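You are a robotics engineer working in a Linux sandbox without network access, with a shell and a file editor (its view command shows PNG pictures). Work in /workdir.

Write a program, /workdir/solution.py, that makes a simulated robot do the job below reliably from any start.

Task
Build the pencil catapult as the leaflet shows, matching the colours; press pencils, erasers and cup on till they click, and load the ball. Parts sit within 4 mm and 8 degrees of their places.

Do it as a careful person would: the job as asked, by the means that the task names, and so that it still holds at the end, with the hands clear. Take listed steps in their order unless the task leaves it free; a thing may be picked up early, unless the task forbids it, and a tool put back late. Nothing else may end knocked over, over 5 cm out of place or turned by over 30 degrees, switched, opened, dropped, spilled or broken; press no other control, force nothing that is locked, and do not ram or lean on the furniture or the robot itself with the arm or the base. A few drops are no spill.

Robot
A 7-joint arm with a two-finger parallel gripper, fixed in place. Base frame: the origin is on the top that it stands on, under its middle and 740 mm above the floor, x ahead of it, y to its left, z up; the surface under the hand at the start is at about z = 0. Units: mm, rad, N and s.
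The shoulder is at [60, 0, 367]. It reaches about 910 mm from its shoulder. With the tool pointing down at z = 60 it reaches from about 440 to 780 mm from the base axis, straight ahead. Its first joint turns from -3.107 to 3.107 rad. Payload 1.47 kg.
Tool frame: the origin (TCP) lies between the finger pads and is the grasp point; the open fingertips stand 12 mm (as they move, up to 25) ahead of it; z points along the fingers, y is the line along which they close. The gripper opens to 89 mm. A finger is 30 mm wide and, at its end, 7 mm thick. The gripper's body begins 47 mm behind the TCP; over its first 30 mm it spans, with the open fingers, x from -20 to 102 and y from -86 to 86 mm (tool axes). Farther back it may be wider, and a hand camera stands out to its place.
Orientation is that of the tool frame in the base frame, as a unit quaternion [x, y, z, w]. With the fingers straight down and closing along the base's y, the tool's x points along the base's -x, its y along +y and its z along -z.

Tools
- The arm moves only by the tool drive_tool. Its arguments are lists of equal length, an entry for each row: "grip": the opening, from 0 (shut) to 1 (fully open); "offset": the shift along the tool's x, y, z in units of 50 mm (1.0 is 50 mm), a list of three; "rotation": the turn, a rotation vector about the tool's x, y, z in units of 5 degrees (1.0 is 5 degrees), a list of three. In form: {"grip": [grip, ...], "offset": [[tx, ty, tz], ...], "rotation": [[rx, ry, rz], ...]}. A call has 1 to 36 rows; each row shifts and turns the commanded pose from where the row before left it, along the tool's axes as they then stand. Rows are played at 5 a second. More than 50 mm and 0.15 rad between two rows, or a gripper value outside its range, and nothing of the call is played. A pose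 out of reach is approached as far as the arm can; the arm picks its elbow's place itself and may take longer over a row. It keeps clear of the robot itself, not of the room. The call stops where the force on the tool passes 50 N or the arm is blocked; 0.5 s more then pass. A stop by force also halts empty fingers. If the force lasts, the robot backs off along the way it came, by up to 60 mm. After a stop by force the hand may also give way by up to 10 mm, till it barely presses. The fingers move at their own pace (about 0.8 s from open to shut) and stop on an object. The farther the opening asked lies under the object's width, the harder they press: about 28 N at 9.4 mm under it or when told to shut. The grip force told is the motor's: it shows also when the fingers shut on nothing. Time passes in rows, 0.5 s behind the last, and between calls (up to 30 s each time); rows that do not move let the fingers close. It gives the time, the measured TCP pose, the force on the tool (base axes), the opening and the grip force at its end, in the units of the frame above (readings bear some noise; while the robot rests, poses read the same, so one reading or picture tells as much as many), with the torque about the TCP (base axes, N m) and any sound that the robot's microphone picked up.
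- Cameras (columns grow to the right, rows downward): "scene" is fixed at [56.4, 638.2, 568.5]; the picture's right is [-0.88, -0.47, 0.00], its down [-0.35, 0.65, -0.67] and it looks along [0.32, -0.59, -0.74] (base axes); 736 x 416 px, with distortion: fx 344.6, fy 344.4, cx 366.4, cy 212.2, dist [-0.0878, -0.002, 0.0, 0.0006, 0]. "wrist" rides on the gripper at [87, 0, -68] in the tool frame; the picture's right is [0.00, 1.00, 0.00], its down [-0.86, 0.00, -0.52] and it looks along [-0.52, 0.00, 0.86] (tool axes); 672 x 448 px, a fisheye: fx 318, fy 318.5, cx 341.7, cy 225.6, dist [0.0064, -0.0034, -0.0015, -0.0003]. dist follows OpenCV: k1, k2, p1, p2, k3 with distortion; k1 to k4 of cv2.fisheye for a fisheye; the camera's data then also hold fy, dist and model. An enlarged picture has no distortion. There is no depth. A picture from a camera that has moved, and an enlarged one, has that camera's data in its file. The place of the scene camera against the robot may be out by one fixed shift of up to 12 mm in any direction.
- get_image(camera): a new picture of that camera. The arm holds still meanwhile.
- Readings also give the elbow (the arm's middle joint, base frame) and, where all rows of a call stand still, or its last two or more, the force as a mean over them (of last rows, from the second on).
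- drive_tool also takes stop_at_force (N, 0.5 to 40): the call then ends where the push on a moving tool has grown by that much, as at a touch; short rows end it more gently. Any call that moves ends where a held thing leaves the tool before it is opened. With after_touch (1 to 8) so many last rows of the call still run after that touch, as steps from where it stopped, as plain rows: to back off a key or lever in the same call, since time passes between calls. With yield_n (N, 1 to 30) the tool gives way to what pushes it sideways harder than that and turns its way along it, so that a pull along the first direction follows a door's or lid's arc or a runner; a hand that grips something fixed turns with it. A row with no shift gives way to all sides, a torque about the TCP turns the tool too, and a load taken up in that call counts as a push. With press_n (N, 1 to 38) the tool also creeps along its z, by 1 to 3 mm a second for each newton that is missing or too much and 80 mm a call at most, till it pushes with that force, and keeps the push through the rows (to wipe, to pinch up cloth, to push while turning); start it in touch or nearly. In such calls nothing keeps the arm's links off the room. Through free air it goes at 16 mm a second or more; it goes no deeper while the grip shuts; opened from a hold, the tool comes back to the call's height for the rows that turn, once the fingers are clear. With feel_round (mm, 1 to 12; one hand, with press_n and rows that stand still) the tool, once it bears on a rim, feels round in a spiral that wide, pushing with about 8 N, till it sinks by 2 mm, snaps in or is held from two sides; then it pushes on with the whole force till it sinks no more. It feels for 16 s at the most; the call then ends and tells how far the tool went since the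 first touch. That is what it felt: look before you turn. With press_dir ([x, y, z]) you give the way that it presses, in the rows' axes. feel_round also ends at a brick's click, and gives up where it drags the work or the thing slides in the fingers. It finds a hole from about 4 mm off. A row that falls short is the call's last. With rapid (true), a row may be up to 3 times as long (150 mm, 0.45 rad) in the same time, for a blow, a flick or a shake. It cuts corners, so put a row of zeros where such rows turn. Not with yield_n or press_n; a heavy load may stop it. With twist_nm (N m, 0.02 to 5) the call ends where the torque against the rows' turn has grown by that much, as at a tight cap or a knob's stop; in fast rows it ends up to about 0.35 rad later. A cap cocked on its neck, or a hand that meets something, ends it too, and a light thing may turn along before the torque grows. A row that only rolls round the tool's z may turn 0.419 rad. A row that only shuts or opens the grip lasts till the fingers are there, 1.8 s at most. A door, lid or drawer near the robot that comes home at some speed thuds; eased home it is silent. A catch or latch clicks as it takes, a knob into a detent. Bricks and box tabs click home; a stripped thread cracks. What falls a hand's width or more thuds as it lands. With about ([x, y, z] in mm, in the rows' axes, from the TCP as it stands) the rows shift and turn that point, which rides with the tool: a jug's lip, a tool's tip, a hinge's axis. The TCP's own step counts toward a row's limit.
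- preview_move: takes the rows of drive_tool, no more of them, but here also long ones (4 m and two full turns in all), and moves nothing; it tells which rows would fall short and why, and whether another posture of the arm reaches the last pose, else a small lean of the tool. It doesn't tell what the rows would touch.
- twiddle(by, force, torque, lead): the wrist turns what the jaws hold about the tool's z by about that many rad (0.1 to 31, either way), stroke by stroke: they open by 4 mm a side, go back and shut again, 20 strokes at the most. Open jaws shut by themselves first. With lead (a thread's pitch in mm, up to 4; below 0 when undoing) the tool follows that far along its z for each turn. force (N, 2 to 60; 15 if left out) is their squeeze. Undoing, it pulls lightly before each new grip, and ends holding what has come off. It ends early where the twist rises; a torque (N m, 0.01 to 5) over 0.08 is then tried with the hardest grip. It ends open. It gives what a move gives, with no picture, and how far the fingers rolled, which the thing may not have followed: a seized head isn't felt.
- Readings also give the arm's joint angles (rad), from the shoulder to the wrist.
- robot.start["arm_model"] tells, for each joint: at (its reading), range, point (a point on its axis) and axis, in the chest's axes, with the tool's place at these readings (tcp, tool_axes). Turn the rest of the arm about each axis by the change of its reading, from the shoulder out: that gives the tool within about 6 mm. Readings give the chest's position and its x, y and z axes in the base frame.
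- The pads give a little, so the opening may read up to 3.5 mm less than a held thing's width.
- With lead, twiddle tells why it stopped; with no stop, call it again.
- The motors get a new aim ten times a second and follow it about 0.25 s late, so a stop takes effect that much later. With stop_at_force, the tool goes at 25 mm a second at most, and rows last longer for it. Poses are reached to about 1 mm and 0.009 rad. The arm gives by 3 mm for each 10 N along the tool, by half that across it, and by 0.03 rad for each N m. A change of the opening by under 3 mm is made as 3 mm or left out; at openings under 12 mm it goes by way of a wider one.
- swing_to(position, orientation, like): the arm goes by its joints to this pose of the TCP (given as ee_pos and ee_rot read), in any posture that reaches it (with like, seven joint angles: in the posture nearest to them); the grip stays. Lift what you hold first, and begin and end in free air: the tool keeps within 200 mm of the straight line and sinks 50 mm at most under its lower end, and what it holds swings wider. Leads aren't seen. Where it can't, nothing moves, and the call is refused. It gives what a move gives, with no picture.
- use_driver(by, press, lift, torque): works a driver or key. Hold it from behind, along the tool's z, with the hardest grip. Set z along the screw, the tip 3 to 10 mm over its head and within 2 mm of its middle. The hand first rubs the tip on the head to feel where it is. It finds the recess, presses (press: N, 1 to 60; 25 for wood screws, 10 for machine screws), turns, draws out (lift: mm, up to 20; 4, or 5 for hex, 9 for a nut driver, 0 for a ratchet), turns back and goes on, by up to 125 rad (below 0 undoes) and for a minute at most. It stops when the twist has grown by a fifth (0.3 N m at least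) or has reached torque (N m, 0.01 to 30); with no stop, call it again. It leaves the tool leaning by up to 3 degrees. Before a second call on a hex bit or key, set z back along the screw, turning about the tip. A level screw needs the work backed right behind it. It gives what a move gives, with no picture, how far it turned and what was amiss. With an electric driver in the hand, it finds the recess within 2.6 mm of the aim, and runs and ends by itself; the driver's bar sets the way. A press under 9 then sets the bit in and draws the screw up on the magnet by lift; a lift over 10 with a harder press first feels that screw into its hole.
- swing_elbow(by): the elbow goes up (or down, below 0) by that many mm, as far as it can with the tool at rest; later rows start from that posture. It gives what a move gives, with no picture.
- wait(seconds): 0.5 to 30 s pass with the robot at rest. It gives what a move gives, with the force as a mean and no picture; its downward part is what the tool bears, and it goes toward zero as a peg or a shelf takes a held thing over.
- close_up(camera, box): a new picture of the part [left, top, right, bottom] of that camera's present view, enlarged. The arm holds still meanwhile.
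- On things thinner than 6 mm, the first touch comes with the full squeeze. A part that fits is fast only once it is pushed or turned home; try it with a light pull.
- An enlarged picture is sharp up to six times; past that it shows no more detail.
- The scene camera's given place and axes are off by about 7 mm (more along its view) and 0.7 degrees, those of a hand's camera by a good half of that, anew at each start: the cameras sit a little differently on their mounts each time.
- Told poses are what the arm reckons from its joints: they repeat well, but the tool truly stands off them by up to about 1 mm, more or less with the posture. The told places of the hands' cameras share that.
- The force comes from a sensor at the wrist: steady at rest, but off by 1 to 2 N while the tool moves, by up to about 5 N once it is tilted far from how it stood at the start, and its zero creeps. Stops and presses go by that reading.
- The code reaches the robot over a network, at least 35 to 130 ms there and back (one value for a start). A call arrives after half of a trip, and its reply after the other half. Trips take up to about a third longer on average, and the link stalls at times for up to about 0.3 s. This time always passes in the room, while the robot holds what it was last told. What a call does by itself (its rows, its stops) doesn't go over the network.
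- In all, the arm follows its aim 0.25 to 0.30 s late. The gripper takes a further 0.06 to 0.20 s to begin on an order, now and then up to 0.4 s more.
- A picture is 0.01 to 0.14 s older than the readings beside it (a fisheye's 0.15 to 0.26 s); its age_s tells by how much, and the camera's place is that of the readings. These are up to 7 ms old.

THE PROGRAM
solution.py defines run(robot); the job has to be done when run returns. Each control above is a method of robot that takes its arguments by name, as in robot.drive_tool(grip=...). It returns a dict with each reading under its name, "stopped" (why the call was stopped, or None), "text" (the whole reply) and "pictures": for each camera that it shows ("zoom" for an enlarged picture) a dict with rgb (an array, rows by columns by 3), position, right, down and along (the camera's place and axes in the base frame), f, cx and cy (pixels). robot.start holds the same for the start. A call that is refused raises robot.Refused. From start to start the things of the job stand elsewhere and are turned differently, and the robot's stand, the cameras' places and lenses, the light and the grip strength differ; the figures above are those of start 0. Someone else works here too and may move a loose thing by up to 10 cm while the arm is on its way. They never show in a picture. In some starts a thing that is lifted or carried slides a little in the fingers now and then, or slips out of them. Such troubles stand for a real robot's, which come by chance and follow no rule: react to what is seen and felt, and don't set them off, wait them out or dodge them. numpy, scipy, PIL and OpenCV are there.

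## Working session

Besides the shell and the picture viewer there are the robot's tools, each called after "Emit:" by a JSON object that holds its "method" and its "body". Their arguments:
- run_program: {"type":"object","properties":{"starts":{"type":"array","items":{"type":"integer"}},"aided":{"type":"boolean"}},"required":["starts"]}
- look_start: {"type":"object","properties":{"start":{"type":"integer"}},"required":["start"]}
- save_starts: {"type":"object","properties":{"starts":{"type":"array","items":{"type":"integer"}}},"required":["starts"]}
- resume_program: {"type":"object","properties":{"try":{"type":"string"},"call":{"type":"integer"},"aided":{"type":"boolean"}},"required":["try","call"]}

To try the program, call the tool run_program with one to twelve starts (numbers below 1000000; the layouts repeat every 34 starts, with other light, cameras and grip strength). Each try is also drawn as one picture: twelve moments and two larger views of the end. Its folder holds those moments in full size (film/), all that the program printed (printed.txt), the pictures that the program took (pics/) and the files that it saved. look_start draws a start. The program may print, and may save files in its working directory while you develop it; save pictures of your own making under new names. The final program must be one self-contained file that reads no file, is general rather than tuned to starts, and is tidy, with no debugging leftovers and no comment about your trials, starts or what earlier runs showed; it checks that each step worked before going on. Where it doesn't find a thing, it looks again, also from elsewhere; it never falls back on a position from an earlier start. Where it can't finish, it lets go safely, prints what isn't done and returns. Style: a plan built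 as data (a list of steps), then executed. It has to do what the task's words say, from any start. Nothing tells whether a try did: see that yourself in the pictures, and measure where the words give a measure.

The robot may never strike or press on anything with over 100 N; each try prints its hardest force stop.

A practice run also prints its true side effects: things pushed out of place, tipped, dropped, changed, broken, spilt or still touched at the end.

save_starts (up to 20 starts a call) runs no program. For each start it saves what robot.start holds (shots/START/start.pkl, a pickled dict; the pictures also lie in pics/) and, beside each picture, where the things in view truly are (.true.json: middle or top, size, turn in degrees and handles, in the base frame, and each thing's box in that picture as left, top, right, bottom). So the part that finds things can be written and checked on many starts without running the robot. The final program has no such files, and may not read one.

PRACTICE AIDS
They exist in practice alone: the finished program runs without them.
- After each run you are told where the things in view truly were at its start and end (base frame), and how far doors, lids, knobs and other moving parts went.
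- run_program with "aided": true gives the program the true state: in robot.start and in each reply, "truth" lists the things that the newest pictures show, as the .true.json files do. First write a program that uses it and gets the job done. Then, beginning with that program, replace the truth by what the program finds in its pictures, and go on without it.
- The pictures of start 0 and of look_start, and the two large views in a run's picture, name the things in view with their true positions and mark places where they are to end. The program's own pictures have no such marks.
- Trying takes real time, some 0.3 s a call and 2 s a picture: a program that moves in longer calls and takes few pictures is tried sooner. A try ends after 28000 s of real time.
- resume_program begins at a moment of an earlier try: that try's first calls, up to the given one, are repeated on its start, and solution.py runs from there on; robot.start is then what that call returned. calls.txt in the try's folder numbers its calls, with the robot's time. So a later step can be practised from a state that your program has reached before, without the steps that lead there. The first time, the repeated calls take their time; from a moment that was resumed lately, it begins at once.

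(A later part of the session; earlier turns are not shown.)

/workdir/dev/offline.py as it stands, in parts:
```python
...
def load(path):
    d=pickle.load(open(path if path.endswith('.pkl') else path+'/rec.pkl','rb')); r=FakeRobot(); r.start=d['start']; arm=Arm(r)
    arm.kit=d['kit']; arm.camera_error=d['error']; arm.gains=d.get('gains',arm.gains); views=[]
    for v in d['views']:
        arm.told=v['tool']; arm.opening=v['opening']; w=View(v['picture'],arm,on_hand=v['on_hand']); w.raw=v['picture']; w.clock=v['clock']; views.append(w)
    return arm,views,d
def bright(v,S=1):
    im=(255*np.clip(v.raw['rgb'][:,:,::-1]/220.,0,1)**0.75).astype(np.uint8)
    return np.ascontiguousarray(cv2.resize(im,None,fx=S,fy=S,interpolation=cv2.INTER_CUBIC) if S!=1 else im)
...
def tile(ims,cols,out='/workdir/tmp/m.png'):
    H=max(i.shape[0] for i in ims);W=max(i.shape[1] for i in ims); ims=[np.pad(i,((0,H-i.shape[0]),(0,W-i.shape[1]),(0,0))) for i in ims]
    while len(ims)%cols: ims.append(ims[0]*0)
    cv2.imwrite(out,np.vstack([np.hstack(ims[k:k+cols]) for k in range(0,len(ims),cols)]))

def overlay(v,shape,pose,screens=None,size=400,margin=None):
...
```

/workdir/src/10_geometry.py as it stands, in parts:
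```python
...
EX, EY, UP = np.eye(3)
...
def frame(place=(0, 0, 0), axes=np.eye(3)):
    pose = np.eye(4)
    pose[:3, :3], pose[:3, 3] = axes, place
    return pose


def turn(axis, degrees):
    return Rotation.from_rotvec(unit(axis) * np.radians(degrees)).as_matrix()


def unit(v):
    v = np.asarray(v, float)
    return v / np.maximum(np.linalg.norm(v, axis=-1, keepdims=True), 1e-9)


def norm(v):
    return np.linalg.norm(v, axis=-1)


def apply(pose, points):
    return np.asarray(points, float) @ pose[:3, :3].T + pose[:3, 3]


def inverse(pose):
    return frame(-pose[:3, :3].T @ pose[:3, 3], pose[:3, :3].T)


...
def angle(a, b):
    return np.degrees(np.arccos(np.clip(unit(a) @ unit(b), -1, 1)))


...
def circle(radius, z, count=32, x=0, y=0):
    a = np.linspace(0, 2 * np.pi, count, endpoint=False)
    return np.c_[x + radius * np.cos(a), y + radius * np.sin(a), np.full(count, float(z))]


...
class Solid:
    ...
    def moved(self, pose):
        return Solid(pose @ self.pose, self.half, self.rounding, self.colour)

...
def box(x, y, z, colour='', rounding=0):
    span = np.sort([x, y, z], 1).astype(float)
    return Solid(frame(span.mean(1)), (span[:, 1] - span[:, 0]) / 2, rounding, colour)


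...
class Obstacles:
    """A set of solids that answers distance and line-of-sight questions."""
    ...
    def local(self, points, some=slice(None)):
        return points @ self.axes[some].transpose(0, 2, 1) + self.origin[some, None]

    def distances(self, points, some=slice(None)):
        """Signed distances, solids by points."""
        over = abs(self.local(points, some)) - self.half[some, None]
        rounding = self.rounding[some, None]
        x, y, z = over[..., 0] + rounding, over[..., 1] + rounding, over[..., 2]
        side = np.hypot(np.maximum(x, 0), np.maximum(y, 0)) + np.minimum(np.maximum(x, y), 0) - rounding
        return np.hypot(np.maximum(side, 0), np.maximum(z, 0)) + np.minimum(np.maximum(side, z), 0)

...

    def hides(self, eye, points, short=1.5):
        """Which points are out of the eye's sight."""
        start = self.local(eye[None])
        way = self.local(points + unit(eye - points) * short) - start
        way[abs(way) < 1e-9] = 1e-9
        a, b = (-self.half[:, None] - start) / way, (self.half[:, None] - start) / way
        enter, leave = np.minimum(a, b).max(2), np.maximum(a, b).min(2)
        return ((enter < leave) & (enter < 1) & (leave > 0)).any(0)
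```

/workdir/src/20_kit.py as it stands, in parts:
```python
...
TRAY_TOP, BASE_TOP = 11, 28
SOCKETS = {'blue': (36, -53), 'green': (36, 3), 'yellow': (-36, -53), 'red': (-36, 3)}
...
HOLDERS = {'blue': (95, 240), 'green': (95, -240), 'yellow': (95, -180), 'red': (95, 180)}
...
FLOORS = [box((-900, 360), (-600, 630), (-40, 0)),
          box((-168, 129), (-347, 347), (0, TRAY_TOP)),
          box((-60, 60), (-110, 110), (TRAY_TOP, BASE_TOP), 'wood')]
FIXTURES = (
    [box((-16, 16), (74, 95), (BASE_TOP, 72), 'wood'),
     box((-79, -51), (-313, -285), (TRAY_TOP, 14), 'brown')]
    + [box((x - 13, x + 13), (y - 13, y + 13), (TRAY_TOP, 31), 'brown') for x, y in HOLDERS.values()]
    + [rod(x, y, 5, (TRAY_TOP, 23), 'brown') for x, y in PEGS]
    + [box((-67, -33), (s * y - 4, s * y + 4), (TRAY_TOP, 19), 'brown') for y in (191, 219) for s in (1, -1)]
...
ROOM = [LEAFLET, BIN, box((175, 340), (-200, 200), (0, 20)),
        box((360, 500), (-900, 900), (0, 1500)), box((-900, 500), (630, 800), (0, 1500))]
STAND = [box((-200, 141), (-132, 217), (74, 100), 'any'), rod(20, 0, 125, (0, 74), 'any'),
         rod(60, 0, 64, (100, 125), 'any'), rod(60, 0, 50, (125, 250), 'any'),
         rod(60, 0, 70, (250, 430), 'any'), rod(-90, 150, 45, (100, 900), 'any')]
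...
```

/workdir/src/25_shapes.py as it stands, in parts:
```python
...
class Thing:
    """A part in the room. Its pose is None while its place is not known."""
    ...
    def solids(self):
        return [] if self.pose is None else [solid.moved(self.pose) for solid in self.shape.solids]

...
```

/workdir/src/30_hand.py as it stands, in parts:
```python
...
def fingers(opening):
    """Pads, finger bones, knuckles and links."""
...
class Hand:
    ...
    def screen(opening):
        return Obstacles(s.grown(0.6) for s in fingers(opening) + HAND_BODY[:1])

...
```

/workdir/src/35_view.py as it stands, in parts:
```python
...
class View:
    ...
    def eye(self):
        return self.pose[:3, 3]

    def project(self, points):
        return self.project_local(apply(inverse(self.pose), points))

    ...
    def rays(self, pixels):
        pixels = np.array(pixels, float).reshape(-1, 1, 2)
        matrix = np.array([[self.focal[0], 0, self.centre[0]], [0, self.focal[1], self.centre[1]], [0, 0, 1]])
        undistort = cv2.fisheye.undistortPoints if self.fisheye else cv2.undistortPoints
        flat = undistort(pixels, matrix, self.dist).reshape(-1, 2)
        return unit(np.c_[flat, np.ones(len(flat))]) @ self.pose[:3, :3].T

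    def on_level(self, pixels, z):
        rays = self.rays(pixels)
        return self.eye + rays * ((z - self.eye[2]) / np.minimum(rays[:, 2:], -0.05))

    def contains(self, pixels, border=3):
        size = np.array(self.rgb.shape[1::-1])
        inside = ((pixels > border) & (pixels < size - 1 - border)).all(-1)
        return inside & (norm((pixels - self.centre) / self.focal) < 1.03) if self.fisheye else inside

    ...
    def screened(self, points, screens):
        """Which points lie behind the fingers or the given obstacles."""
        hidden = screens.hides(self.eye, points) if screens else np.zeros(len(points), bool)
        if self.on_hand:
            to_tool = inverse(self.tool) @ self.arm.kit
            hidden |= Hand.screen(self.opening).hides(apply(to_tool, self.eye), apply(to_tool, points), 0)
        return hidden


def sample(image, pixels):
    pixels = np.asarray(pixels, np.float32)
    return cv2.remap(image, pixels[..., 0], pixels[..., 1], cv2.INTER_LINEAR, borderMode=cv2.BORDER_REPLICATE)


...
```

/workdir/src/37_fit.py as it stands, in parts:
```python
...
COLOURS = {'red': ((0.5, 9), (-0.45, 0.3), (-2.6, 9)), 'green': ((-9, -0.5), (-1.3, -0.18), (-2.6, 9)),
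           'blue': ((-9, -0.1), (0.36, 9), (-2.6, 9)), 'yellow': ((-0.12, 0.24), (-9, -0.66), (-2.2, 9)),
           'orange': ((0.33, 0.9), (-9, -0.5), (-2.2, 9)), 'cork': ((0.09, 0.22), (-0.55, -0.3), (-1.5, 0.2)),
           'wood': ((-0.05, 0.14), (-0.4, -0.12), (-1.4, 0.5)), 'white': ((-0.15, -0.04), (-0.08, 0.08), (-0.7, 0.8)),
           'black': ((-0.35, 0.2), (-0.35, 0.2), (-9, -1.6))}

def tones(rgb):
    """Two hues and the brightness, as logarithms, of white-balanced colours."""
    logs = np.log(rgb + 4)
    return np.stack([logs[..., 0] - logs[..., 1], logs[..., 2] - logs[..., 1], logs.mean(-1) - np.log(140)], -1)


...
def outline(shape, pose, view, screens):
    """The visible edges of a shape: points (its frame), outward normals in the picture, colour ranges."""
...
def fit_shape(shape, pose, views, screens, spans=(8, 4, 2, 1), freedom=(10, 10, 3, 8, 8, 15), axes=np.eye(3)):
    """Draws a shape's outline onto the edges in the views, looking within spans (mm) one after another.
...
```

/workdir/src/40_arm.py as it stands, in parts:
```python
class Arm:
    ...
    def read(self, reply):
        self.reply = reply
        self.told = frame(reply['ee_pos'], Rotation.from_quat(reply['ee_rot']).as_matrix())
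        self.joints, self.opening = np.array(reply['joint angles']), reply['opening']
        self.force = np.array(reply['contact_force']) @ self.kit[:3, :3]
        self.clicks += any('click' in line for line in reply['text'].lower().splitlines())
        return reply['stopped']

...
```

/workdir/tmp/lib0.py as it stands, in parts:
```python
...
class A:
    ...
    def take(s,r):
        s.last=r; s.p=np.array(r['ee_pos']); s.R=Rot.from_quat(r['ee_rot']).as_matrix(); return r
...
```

View /workdir/tmp/m.png

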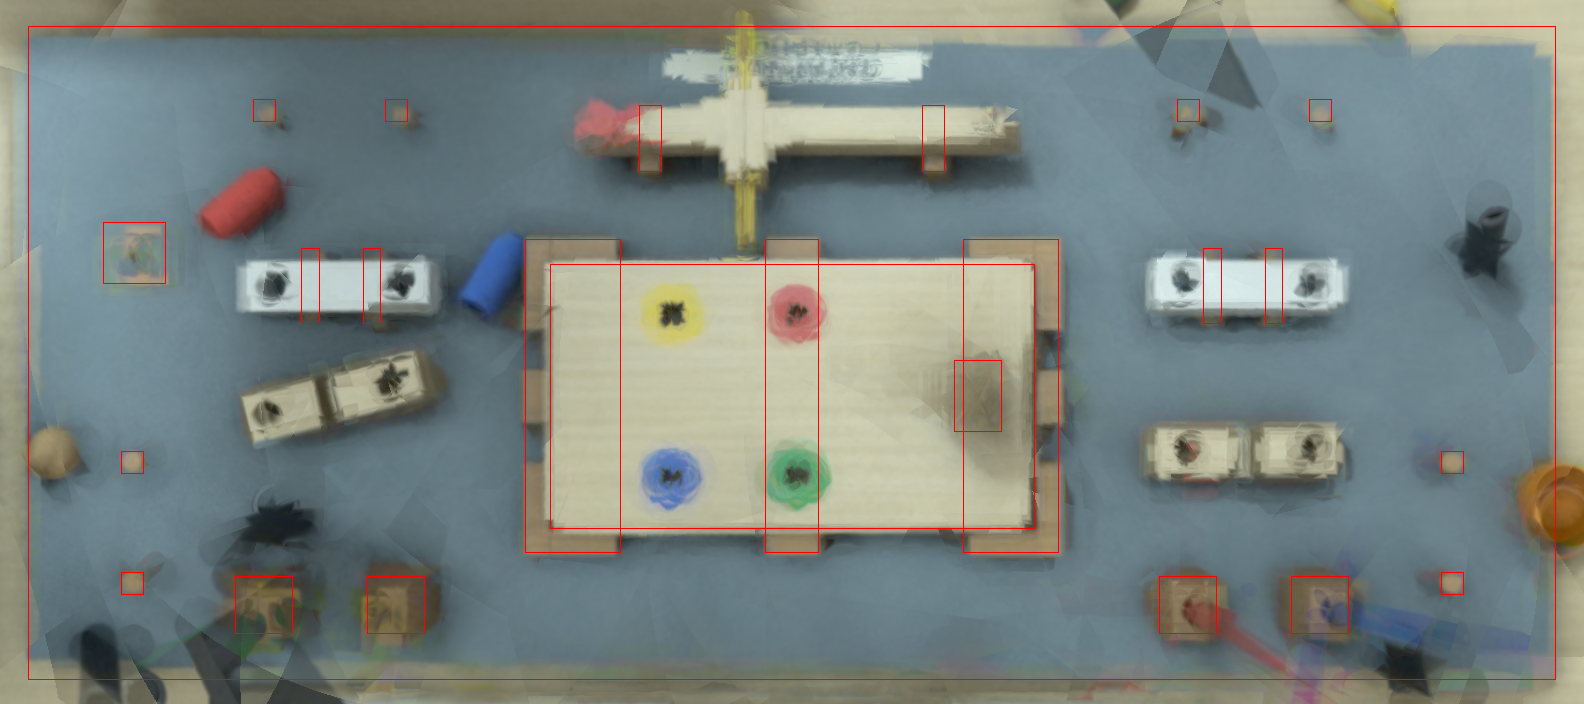

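```bash
cd /workdir && cat > tmp/t.py <<'EOF'
exec(open('/workdir/dev/offline.py').read())
arm,views,d=load('/workdir/runs/010_start5'); tags=d['tags']
def lv(n,k,x,y,S=320,z=11): return views[tags[n][k]].on_level([(x%S*672/S,y%S*672/S)],z)[0]
print(lv('cup',0,1,608),lv('cup',0,318,404),lv('cup',1,537,321),lv('cup',1,404,638),lv('cup',2,641,348),lv('cup',2,958,550),lv('cup',3,961,470),lv('cup',3,1279,438))
print(lv('tube',0,1,1140),lv('tube',1,321,1081),lv('ball',0,1,1516),lv('ball',1,638,1290),lv('ball',3,961,1421))
print(lv('tip',2,641,768),lv('tip',2,925,946),lv('tip',3,1279,737), lv('hub',0,1,467,400),lv('peg',1,401,1052,400),lv('peg',2,801,1136,400))
print('seat',[ (views[i].eye) for i in tags['seat']])
tile([cv2.resize(bright(views[i]),(300,300)) for i in tags['seat']],4)
EOF
python3 tmp/t.py
```

```text
[-16.41 349.12  11.  ] [108.09 348.66  11.  ] [ 10.07 349.14  11.  ] [119.14 349.92  11.  ] [120.56 348.47  11.  ] [-18.65 348.28  11.  ] [107.23 347.75  11.  ] [  5.09 348.34  11.  ]
[-125.77  348.43   11.  ] [-23.94 347.32  11.  ] [  86.09 -348.9    11.  ] [  68.93 -351.8    11.  ] [ -16.25 -349.03   11.  ]
[ 27.18 349.11  11.  ] [-165.93  347.48   11.  ] [ 70.48 349.57  11.  ] [-169.39  -96.51   11.  ] [-169.29  126.41   11.  ] [-167.33  207.98   11.  ]
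seat [array([ -45.53, -318.35,  231.76]), array([ 101.44, -241.75,  169.18]), array([  40.93, -410.3 ,  169.28]), array([ -53.41, -152.56,  169.37])]
```

View /workdir/tmp/m.png

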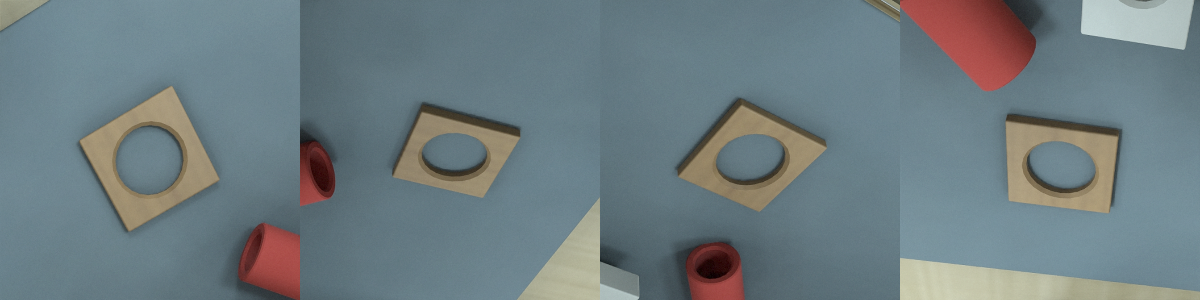

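```bash
cd /workdir && python3 - <<'EOF'
s=open('/workdir/src/20_kit.py').read()
s=s.replace("box((-168, 129), (-347, 347)","box((-169, 129.5), (-349, 349)").replace("(TRAY_TOP, 14), 'brown')","(TRAY_TOP, 15), 'brown')")
open('/workdir/src/20_kit.py','w').write(s)
s=open('/workdir/src/10_geometry.py').read()
old=s[s.index("    def hides(self"):]
new='''    def free_share(self, eye, points):
        """How much of the way from the eye to each point is free."""
        start = self.local(eye[None])
        way = self.local(points) - start
        way[abs(way) < 1e-9] = 1e-9
        a, b = (-self.half[:, None] - start) / way, (self.half[:, None] - start) / way
        enter, leave = np.minimum(a, b).max(2), np.maximum(a, b).min(2)
        return np.where((enter < leave) & (leave > 0), enter, 1).min(0, initial=1)

    def hides(self, eye, points, short=1.5):
        return self.free_share(eye, points + unit(eye - points) * short) < 1


'''
s=s.replace(old,new); open('/workdir/src/10_geometry.py','w').write(s)
s=open('/workdir/src/37_fit.py').read()
s=s.replace("""'black': ((-0.35, 0.2), (-0.35, 0.2), (-9, -1.6))}""","""'black': ((-0.35, 0.2), (-0.35, 0.2), (-9, -1.55)), 'hole': ((-0.35, 0.35), (-0.7, 0.2), (-9, -0.85))}""")
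open('/workdir/src/37_fit.py','w').write(s)
s=open('/workdir/src/35_view.py').read()
s=s.replace("Hand.screen(self.opening)","Hand.screen(round(self.opening))")
open('/workdir/src/35_view.py','w').write(s)
EOF
cat > src/38_search.py <<'EOF'
class Volume:
    """Cells over the table, with the share of the views in which each shows each colour."""
    CELL = 3

    def __init__(self, views, solids, low, high):
        self.low = np.array(low, float)
        self.size = ((high - self.low) // self.CELL + 1).astype(int)
        self.strides = np.array([1, self.size[0], self.size[0] * self.size[1]])
        self.cells = np.indices(self.size[::-1]).reshape(3, -1)[::-1].T
        self.points = (self.low + self.cells * self.CELL).astype(np.float32)
        self.votes = {colour: np.zeros(len(self.cells), np.float32) for colour in COLOURS}
        seen, obstacles = np.full(len(self.cells), 2e-6, np.float32), Obstacles(solids)
        for view in views:
            distance = norm(self.points - view.eye)
            some = np.flatnonzero(distance < 560)
            pixels = view.project(self.points[some])
            inside = view.contains(pixels)
            some, (x, y) = some[inside], np.rint(pixels[inside]).astype(int).T
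            visible = distance[some] < self.depths(view, obstacles)[y // 4, x // 4] + 1
            some, x, y = some[visible], x[visible], y[visible]
            weight = distance[some] ** -2
            seen[some] += weight
            tone = tones(view.rgb * view.arm.gains).astype(np.float32)
            for colour, ranges in COLOURS.items():
                low, high = np.transpose(ranges) + np.outer([-1, 1], [0.03, 0.04, 0.1])
                self.votes[colour][some] += weight * (cv2.inRange(tone, low, high)[y, x] > 0)
        for votes in self.votes.values():
            votes /= seen

    @staticmethod
    def depths(view, obstacles):
        """For every fourth pixel, the distance to the first known thing; 0 on the fingers."""
        rows, columns = np.mgrid[1.5:view.rgb.shape[0]:4, 1.5:view.rgb.shape[1]:4]
        ends = view.eye + 600 * view.rays(np.c_[columns.ravel(), rows.ravel()])
        depths = 600 * obstacles.free_share(view.eye, ends) * ~view.screened(ends, None)
        return cv2.erode(depths.reshape(rows.shape), np.ones((2, 2)))

    @staticmethod
    @functools.cache
    def template(shape):
        """Points about the shape's middle that should show a colour, or not: (points, colour, weight)."""
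        lattice = np.random.default_rng(0).uniform(shape.corners.min(0) - 8, shape.corners.max(0) + 8, (20000, 3))
        depth = Obstacles(shape.solids).distances(lattice).min(0)
        groups, inside = [(lattice[(depth > 4) & (depth < 8)][:50], shape.colour, -0.7)], depth < -1.3
        holes = [rim for rim in shape.rims if rim[3] < 0 and not shape.round]
        for x, y, *_ in holes:
            inside &= norm(lattice[:, :2] - (x, y)) > 9
        for colour in {colour for _, colour in shape.hulls}:
            within = [((lattice > c.min(0)) & (lattice < c.max(0))).all(1) for c, own in shape.hulls if own == colour]
            groups.append((lattice[inside & np.any(within, 0)][:40], colour, 1 if colour == shape.colour else 0.3))
        groups += [(circle(2.5, z, 5, x, y), 'hole', 0.3) for x, y, z, *_ in holes]
        return [(points - shape.middle, colour, weight) for points, colour, weight in groups]

    @staticmethod
    def attitudes(shape):
        """The ways in which a shape can stand, lie or lean."""
        if shape is BALL:
            return [np.eye(3)]
        if not shape.round:
            return [turn(UP, yaw) @ turn(EX, roll) for yaw in range(0, 360 // shape.spins, 12)
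                    for roll in (0, 90, 180, 270)[:4 - 2 * shape.reversible]]
        leans = [turn(UP, yaw) @ turn(EY, lean) for yaw in range(0, 360, 15)
                 for lean in (90, 68, 40, 112, 140)[:5 - 2 * shape.reversible]]
        return [np.eye(3), turn(EY, 180)][:2 - shape.reversible] + leans

    def guesses(self, shape, solids, count):
        """The poses at which a shape fits the colours best, away from the known solids."""
        votes = self.votes[shape.colour]
        seeds = np.flatnonzero((votes > 0.45) & (self.cells.sum(1) % 2 == 0))
        if len(seeds) > 6000:
            seeds = seeds[(self.cells[seeds] % 2 == 0).all(1) & (self.points[seeds, 2] < 34)]
        if not len(seeds):
            return []
        obstacles = Obstacles(solids)
        seeds = seeds[obstacles.distances(self.points[seeds]).min(0) > 2]
        found = []
        for axes in self.attitudes(shape):
            bottoms = self.points[seeds, 2] + ((shape.corners - shape.middle) @ axes[2]).min()
            some = seeds[bottoms > -3]
            score = sum(weight * self.votes[colour].take(
                some[:, None] + np.rint(points @ axes.T / self.CELL).astype(int) @ self.strides, mode='clip').mean(1)
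                for points, colour, weight in self.template(shape))
            found += [(score[k], self.points[some[k]], axes) for k in np.argsort(-score)[:60] if score[k] > 0.2]
        chosen = []
        for _, place, axes in sorted(found, key=lambda option: -option[0]):
            near = [other for at, other in chosen if norm(at - place) < 16]
            main = 2 if shape.round else 0
            if len(near) < 3 and all(angle(other[:, main], axes[:, main]) > 35
                                     or angle(other[:, 2], axes[:, 2]) > 35 for other in near):
                chosen.append((place, axes))
            if len(chosen) == count:
                break
        return [frame(place - axes @ shape.middle, axes) for place, axes in chosen]


EOF
cat > tmp/det.py <<'EOF'
exec(open('/workdir/dev/offline.py').read())
import time,json
def wb(arm,views):
    pts=np.array([(x,y,28) for x in (-45,-12,12,45) for y in (-95,-25,35,55)],float); c=[]
    for v in views:
        px=v.project(pts); ok=v.contains(px)&~v.screened(pts,Obstacles(FIXTURES))&(unit(pts-v.eye)[:,2]<-0.6); c.append(sample(v.rgb,px[None])[0][ok])
    arm.gains=np.array([146,148,122.])/np.median(np.vstack(c),0)
def survey(run):
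    arm,views,d=load(run); views=[v for v in views[1:] if v.fisheye][-9:] if '009' in run else [v for v in views[1:] if v.fisheye][::2]
    wb(arm,views); print(run,arm.gains)
    static=FLOORS+FIXTURES+ROOM+[s.moved(inverse(arm.kit)) for s in STAND]
    things=[]; t=time.time()
    for sh,pose in [(PENCIL[c],frame((*HOLDERS[c],11))) for c in SOCKETS]+[(THROWER,frame((-116.7,-20,27.7),turn(UP,90)))]+[(KEEPER,frame((-50,y,19),turn(UP,90))) for y in (-205,205)]:
        f=fit_shape(sh,pose,views,Obstacles(static),(4,2,1),(3,3,1,2,2,3)); print(f'  {sh.name} {f.support:.2f} {f.count}',f.pose[:3,3],end=''); things.append(Thing(sh,f.pose))
    print(time.time()-t)
    sol=lambda: static+[s for t in things for s in t.solids]
    vol=Volume(views,sol(),(-285,-400,2),(195,460,64)); print(time.time()-t)
    ims=[]
    for sh,n in [(BLOCK,2),(TUBE,4),(CUP,1),(BALL,1)]+[(e,1) for e in ERASER.values()]:
        t=time.time(); gs=vol.guesses(sh,sol(),3*n+4); t1=time.time()-t; ob=Obstacles(sol())
        fits=sorted([fit_shape(sh,g,views,ob,(7,4,2,1.2),(6,6,4,15,15,15)) for g in gs],key=lambda f:-f.support); keep=[]
        for f in fits:
            if all(norm(apply(f.pose,sh.middle)-apply(k.pose,sh.middle))>14 for k in keep): keep.append(f)
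        print(f'{sh.name} {t1:.1f} {time.time()-t:.1f}s', [f'{f.support:.2f}' for f in fits])
        for k,f in enumerate(keep[:n+1]):
            print('   ','*' if k<n else ' ',f'{f.support:.2f} {f.count}',apply(f.pose,sh.middle),f.pose[:3,2 if sh.round else 0],apply(arm.kit@f.pose,sh.middle).round())
            if k<n:
                things.append(Thing(sh,f.pose)); v=min(views,key=lambda v: norm(v.eye-f.pose[:3,3])+1e3*(len(outline(sh,f.pose,v,ob)[0])<20)); ims.append(overlay(v,sh,f.pose,ob,130,8))
    return ims
if __name__=='__main__':
    ims=[]
    for r in sys.argv[1:]: ims+=survey('/workdir/runs/'+r)
    tile(ims,12)
EOF
python3 tmp/det.py 009_start6 009_start12 009_start15
```

```text
/workdir/runs/009_start6 [0.85 0.89 0.94]
  blue pencil 0.69 448 [ 94.55 239.83  10.61]  green pencil 0.73 187 [  95.05 -239.47   10.05]  yellow pencil 0.97 209 [  94.34 -179.11   11.11]  red pencil 0.94 490 [ 94.82 180.26  10.44]  throwing arm 0.96 1494 [-116.78  -20.18   26.91]  keeper 0.98 844 [ -50.07 -204.81   18.69]  keeper 0.96 817 [-50.21 204.85  18.27]0.35791516304016113
2.928861379623413
block 0.5 1.5s ['0.35', '0.34', '0.30', '0.28', '0.27', '0.26', '0.25', '0.25', '0.20', '0.20']
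    * 0.35 576 [-181.48 -256.34   17.07] [-0.01  1.   -0.02] [152.  39.  18.]
    * 0.34 586 [-180.81 -215.19   18.09] [-0.01  1.   -0.  ] [152.  80.  19.]
      0.30 510 [-177.87 -274.75   12.45] [ 0.01  0.96 -0.26] [155.  21.  13.]
tube 0.1 0.7s ['0.97', '0.97', '0.91', '0.89', '0.88', '0.87', '0.73', '0.68', '0.66', '0.62', '0.61', '0.58', '0.56', '0.53', '0.48', '0.46']
    * 0.97 273 [ -8.08 291.04  25.29] [-0.   -0.01  1.  ] [325. 586.  26.]
    * 0.91 171 [ 124.41 -259.69   27.56] [-0.03 -0.01  1.  ] [458.  36.  28.]
    * 0.89 191 [ 124.58 -304.2    26.38] [-0.06  0.04  1.  ] [458.  -9.  27.]
    * 0.73 128 [-108.49  -41.03   16.54] [-0.08 -0.99 -0.12] [225. 254.  17.]
      0.58 193 [ 122.85 -265.43   43.73] [-0.13 -0.66  0.74] [456.  30.  44.]
cup 0.1 0.3s ['1.00', '0.74', '0.63', '0.58']
    * 1.00 383 [ 27.15 221.51  19.67] [-0.   -0.04 -1.  ] [360. 517.  20.]
ball 0.0 0.2s ['1.00', '0.94', '0.86', '0.36']
    * 1.00 198 [  -5.92 -314.79   21.31] [-0.04 -0.05  1.  ] [327. -19.  22.]
      0.94 38 [ 97.7  175.39  18.45] [ 0.1  -0.07  0.99] [431. 471.  19.]
blue eraser 0.1 0.4s ['1.00', '0.78', '0.78', '0.50', '0.44', '0.37', '0.34']
    * 1.00 421 [-129.77 -179.92   29.33] [ 0.   -0.01  1.  ] [203. 115.  30.]
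      0.50 309 [ 33.8  -47.28  33.69] [-0.52  0.57  0.63] [367. 248.  34.]
green eraser 0.0 0.4s ['0.96', '0.95', '0.89', '0.88', '0.55', '0.39', '0.35']
    * 0.96 315 [-224.26  189.39    5.18] [-0.15 -0.98  0.13] [109. 485.   6.]
yellow eraser 0.1 0.4s ['0.96', '0.90', '0.86', '0.80', '0.77', '0.55', '0.55']
    * 0.96 233 [-220.05  263.19    6.05] [ 0.84 -0.53  0.12] [113. 558.   7.]
red eraser 0.1 0.4s ['0.94', '0.93', '0.92', '0.77', '0.44', '0.41', '0.29']
    * 0.94 397 [-104.65 -224.94   17.38] [ 1.   -0.07  0.06] [229.  70.  18.]
      0.44 230 [-115.84  -86.58   34.1 ] [0.41 0.48 0.78] [217. 209.  35.]
/workdir/runs/009_start12 [0.86 0.88 0.89]
  blue pencil 0.82 287 [ 94.88 239.75  10.55]  green pencil 0.87 257 [  95.2  -240.34   10.57]  yellow pencil 0.99 276 [  94.83 -179.51   10.8 ]  red pencil 0.98 330 [ 94.8  179.53  10.07]  throwing arm 0.96 1409 [-116.79  -20.18   27.13]  keeper 0.97 834 [ -50.07 -204.9    19.16]  keeper 0.91 876 [-50.05 204.74  18.53]0.35315608978271484
2.7860639095306396
block 0.5 1.4s ['0.33', '0.25', '0.21', '0.20', '0.17', '0.16', '0.15', '0.14', '0.13', '0.11']
    * 0.33 581 [-179.87 -221.63   19.46] [-0.01  1.   -0.01] [103. 173.  19.]
    * 0.25 381 [-214.41 -232.17    6.46] [ 0.97 -0.16 -0.18] [ 68. 162.   6.]
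      0.21 636 [-213.19 -216.41   17.63] [ 1.    0.02 -0.  ] [ 69. 178.  18.]
tube 0.1 0.6s ['0.99', '0.99', '0.98', '0.95', '0.90', '0.90', '0.90', '0.89', '0.77', '0.69', '0.68', '0.67', '0.60', '0.57', '0.53', '0.50']
    * 0.99 208 [ 90.74 334.68  25.34] [0.   0.02 1.  ] [374. 728.  25.]
    * 0.90 188 [  55.68 -303.54   23.96] [-0.02  0.04  1.  ] [338.  90.  24.]
    * 0.90 278 [ 62.   265.82  24.54] [0.01 0.05 1.  ] [345. 660.  24.]
    * 0.68 111 [-193.8  -208.56   54.24] [1.   0.04 0.04] [ 89. 186.  54.]
      0.67 120 [-110.13  -42.41   13.92] [-0.02 -1.    0.01] [173. 352.  14.]
cup 0.1 0.4s ['0.98', '0.82', '0.72', '0.63', '0.58', '0.56']
    * 0.98 362 [-15.97 329.76  18.7 ] [-0.04 -0.11 -0.99] [268. 724.  19.]
ball 0.0 0.1s ['0.97', '0.78', '0.40']
    * 0.97 298 [ -36.98 -321.7    22.53] [-0.02 -0.1   0.99] [245.  72.  22.]
      0.78 63 [  97.36 -173.12   20.98] [0.07 0.1  0.99] [380. 221.  21.]
blue eraser 0.1 0.4s ['1.00', '0.81', '0.81', '0.45', '0.37', '0.36', '0.33']
    * 1.00 365 [-111.65 -120.35   18.52] [0.8 0.6 0. ] [171. 274.  18.]
      0.37 366 [-102.97 -110.41   26.6 ] [-0.1  -0.45 -0.89] [180. 284.  27.]
green eraser 0.0 0.3s ['0.92', '0.92', '0.90', '0.71', '0.44', '0.40', '0.36']
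    * 0.92 257 [-192.82  140.87    5.36] [ 0.27 -0.95  0.17] [ 90. 535.   5.]
      0.44 194 [43.56  3.72 25.88] [ 0.89  0.38 -0.26] [327. 397.  26.]
yellow eraser 0.1 0.4s ['1.00', '0.96', '0.96', '0.95', '0.89', '0.41', '0.29']
    * 1.00 292 [-94.97 219.65  17.69] [0.83 0.55 0.01] [188. 614.  18.]
      0.41 246 [  93.3  -174.72   46.12] [ 0.15 -0.26 -0.96] [376. 219.  46.]
red eraser 0.1 0.4s ['0.93', '0.87', '0.86', '0.73', '0.55', '0.45', '0.30']
    * 0.93 316 [-124.83 -266.38   18.5 ] [0.54 0.84 0.02] [158. 128.  18.]
      0.30 300 [-130.48 -283.     18.04] [-0.08  0.99  0.07] [152. 111.  18.]
/workdir/runs/009_start15 [0.77 0.77 0.77]
  blue pencil 0.75 382 [ 94.35 239.59  10.53]  green pencil 0.83 344 [  94.34 -239.42    9.83]  yellow pencil 0.96 426 [  94.77 -179.82   10.16]  red pencil 0.93 347 [ 94.42 179.81  10.45]  throwing arm 0.95 1596 [-116.68  -20.36   26.72]  keeper 0.97 858 [ -49.76 -205.23   17.8 ]  keeper 0.96 728 [-49.83 204.6   18.72]0.3526902198791504
2.7845919132232666
block 0.5 1.4s ['0.73', '0.48', '0.37', '0.20', '0.16', '0.13', '0.13', '0.12', '0.10', '0.08']
    * 0.73 978 [104.5   39.65  19.03] [ 0.41  0.91 -0.01] [617.  -0.  22.]
    * 0.37 391 [  -5.63 -361.      7.08] [ 0.99  0.02 -0.13] [ 256. -207.   10.]
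      0.20 638 [ 145.39 -363.9    18.  ] [0.97 0.2  0.14] [ 361. -315.   21.]
tube 0.0 0.6s ['0.96', '0.95', '0.95', '0.82', '0.74', '0.68', '0.66', '0.65', '0.63', '0.57', '0.54', '0.52', '0.44', '0.35', '0.35', '0.27']
    * 0.96 187 [ 112.1  -334.59   25.51] [-0.04  0.08  1.  ] [ 359. -271.   29.]
    * 0.82 204 [ -57.43 -365.39   18.64] [-0.03 -0.73  0.68] [ 217. -173.   22.]
    * 0.68 124 [-110.64  -43.08   13.75] [-0.12  0.99 -0.02] [406.  93.  17.]
    * 0.57 148 [ 121.48 -342.03    5.38] [-0.63  0.56  0.54] [ 360. -283.    8.]
      0.44 134 [-109.95   -2.53   11.86] [ 0.04 -1.    0.06] [435. 121.  15.]
cup 0.1 0.4s ['0.98', '0.98', '0.98', '0.61', '0.54', '0.47']
    * 0.98 275 [-23.38 358.83  16.88] [-0.04 -0.58 -0.82] [752. 316.  20.]
ball 0.0 0.2s ['0.98', '0.97', '0.97', '0.61']
    * 0.98 59 [  98.45 -175.13   18.51] [0.04 0.02 1.  ] [ 461. -148.   22.]
      0.97 65 [ 97.99 235.08  18.73] [0.03 0.01 1.  ] [750. 143.  22.]
blue eraser 0.1 0.4s ['0.97', '0.86', '0.82', '0.67', '0.61', '0.51', '0.40']
    * 0.97 368 [-128.11 -140.65   17.51] [ 0.61 -0.79  0.01] [325.  36.  21.]
      0.61 280 [-127.35 -129.41   27.26] [0.61 0.16 0.77] [333.  43.  30.]
green eraser 0.1 0.4s ['0.97', '0.86', '0.85', '0.64', '0.64', '0.49', '0.38']
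    * 0.97 406 [-126.12  197.87   18.45] [-0.99 -0.15  0.01] [565. 275.  22.]
      0.64 291 [-114.91  191.54   26.26] [ 0.04 -0.69  0.73] [569. 262.  29.]
yellow eraser 0.1 0.4s ['1.00', '0.86', '0.84', '0.72', '0.69', '0.52', '0.43']
    * 1.00 223 [-109.06  299.46   18.63] [ 0.59 -0.81  0.03] [649. 335.  22.]
red eraser 0.1 0.4s ['1.00', '0.99', '0.99', '0.76', '0.74', '0.59', '0.35']
    * 1.00 253 [-118.04 -247.48   17.27] [ 0.37  0.93 -0.  ] [257. -47.  20.]
      0.59 242 [-111.81 -239.11   30.9 ] [0.22 0.13 0.97] [267. -45.  34.]
```

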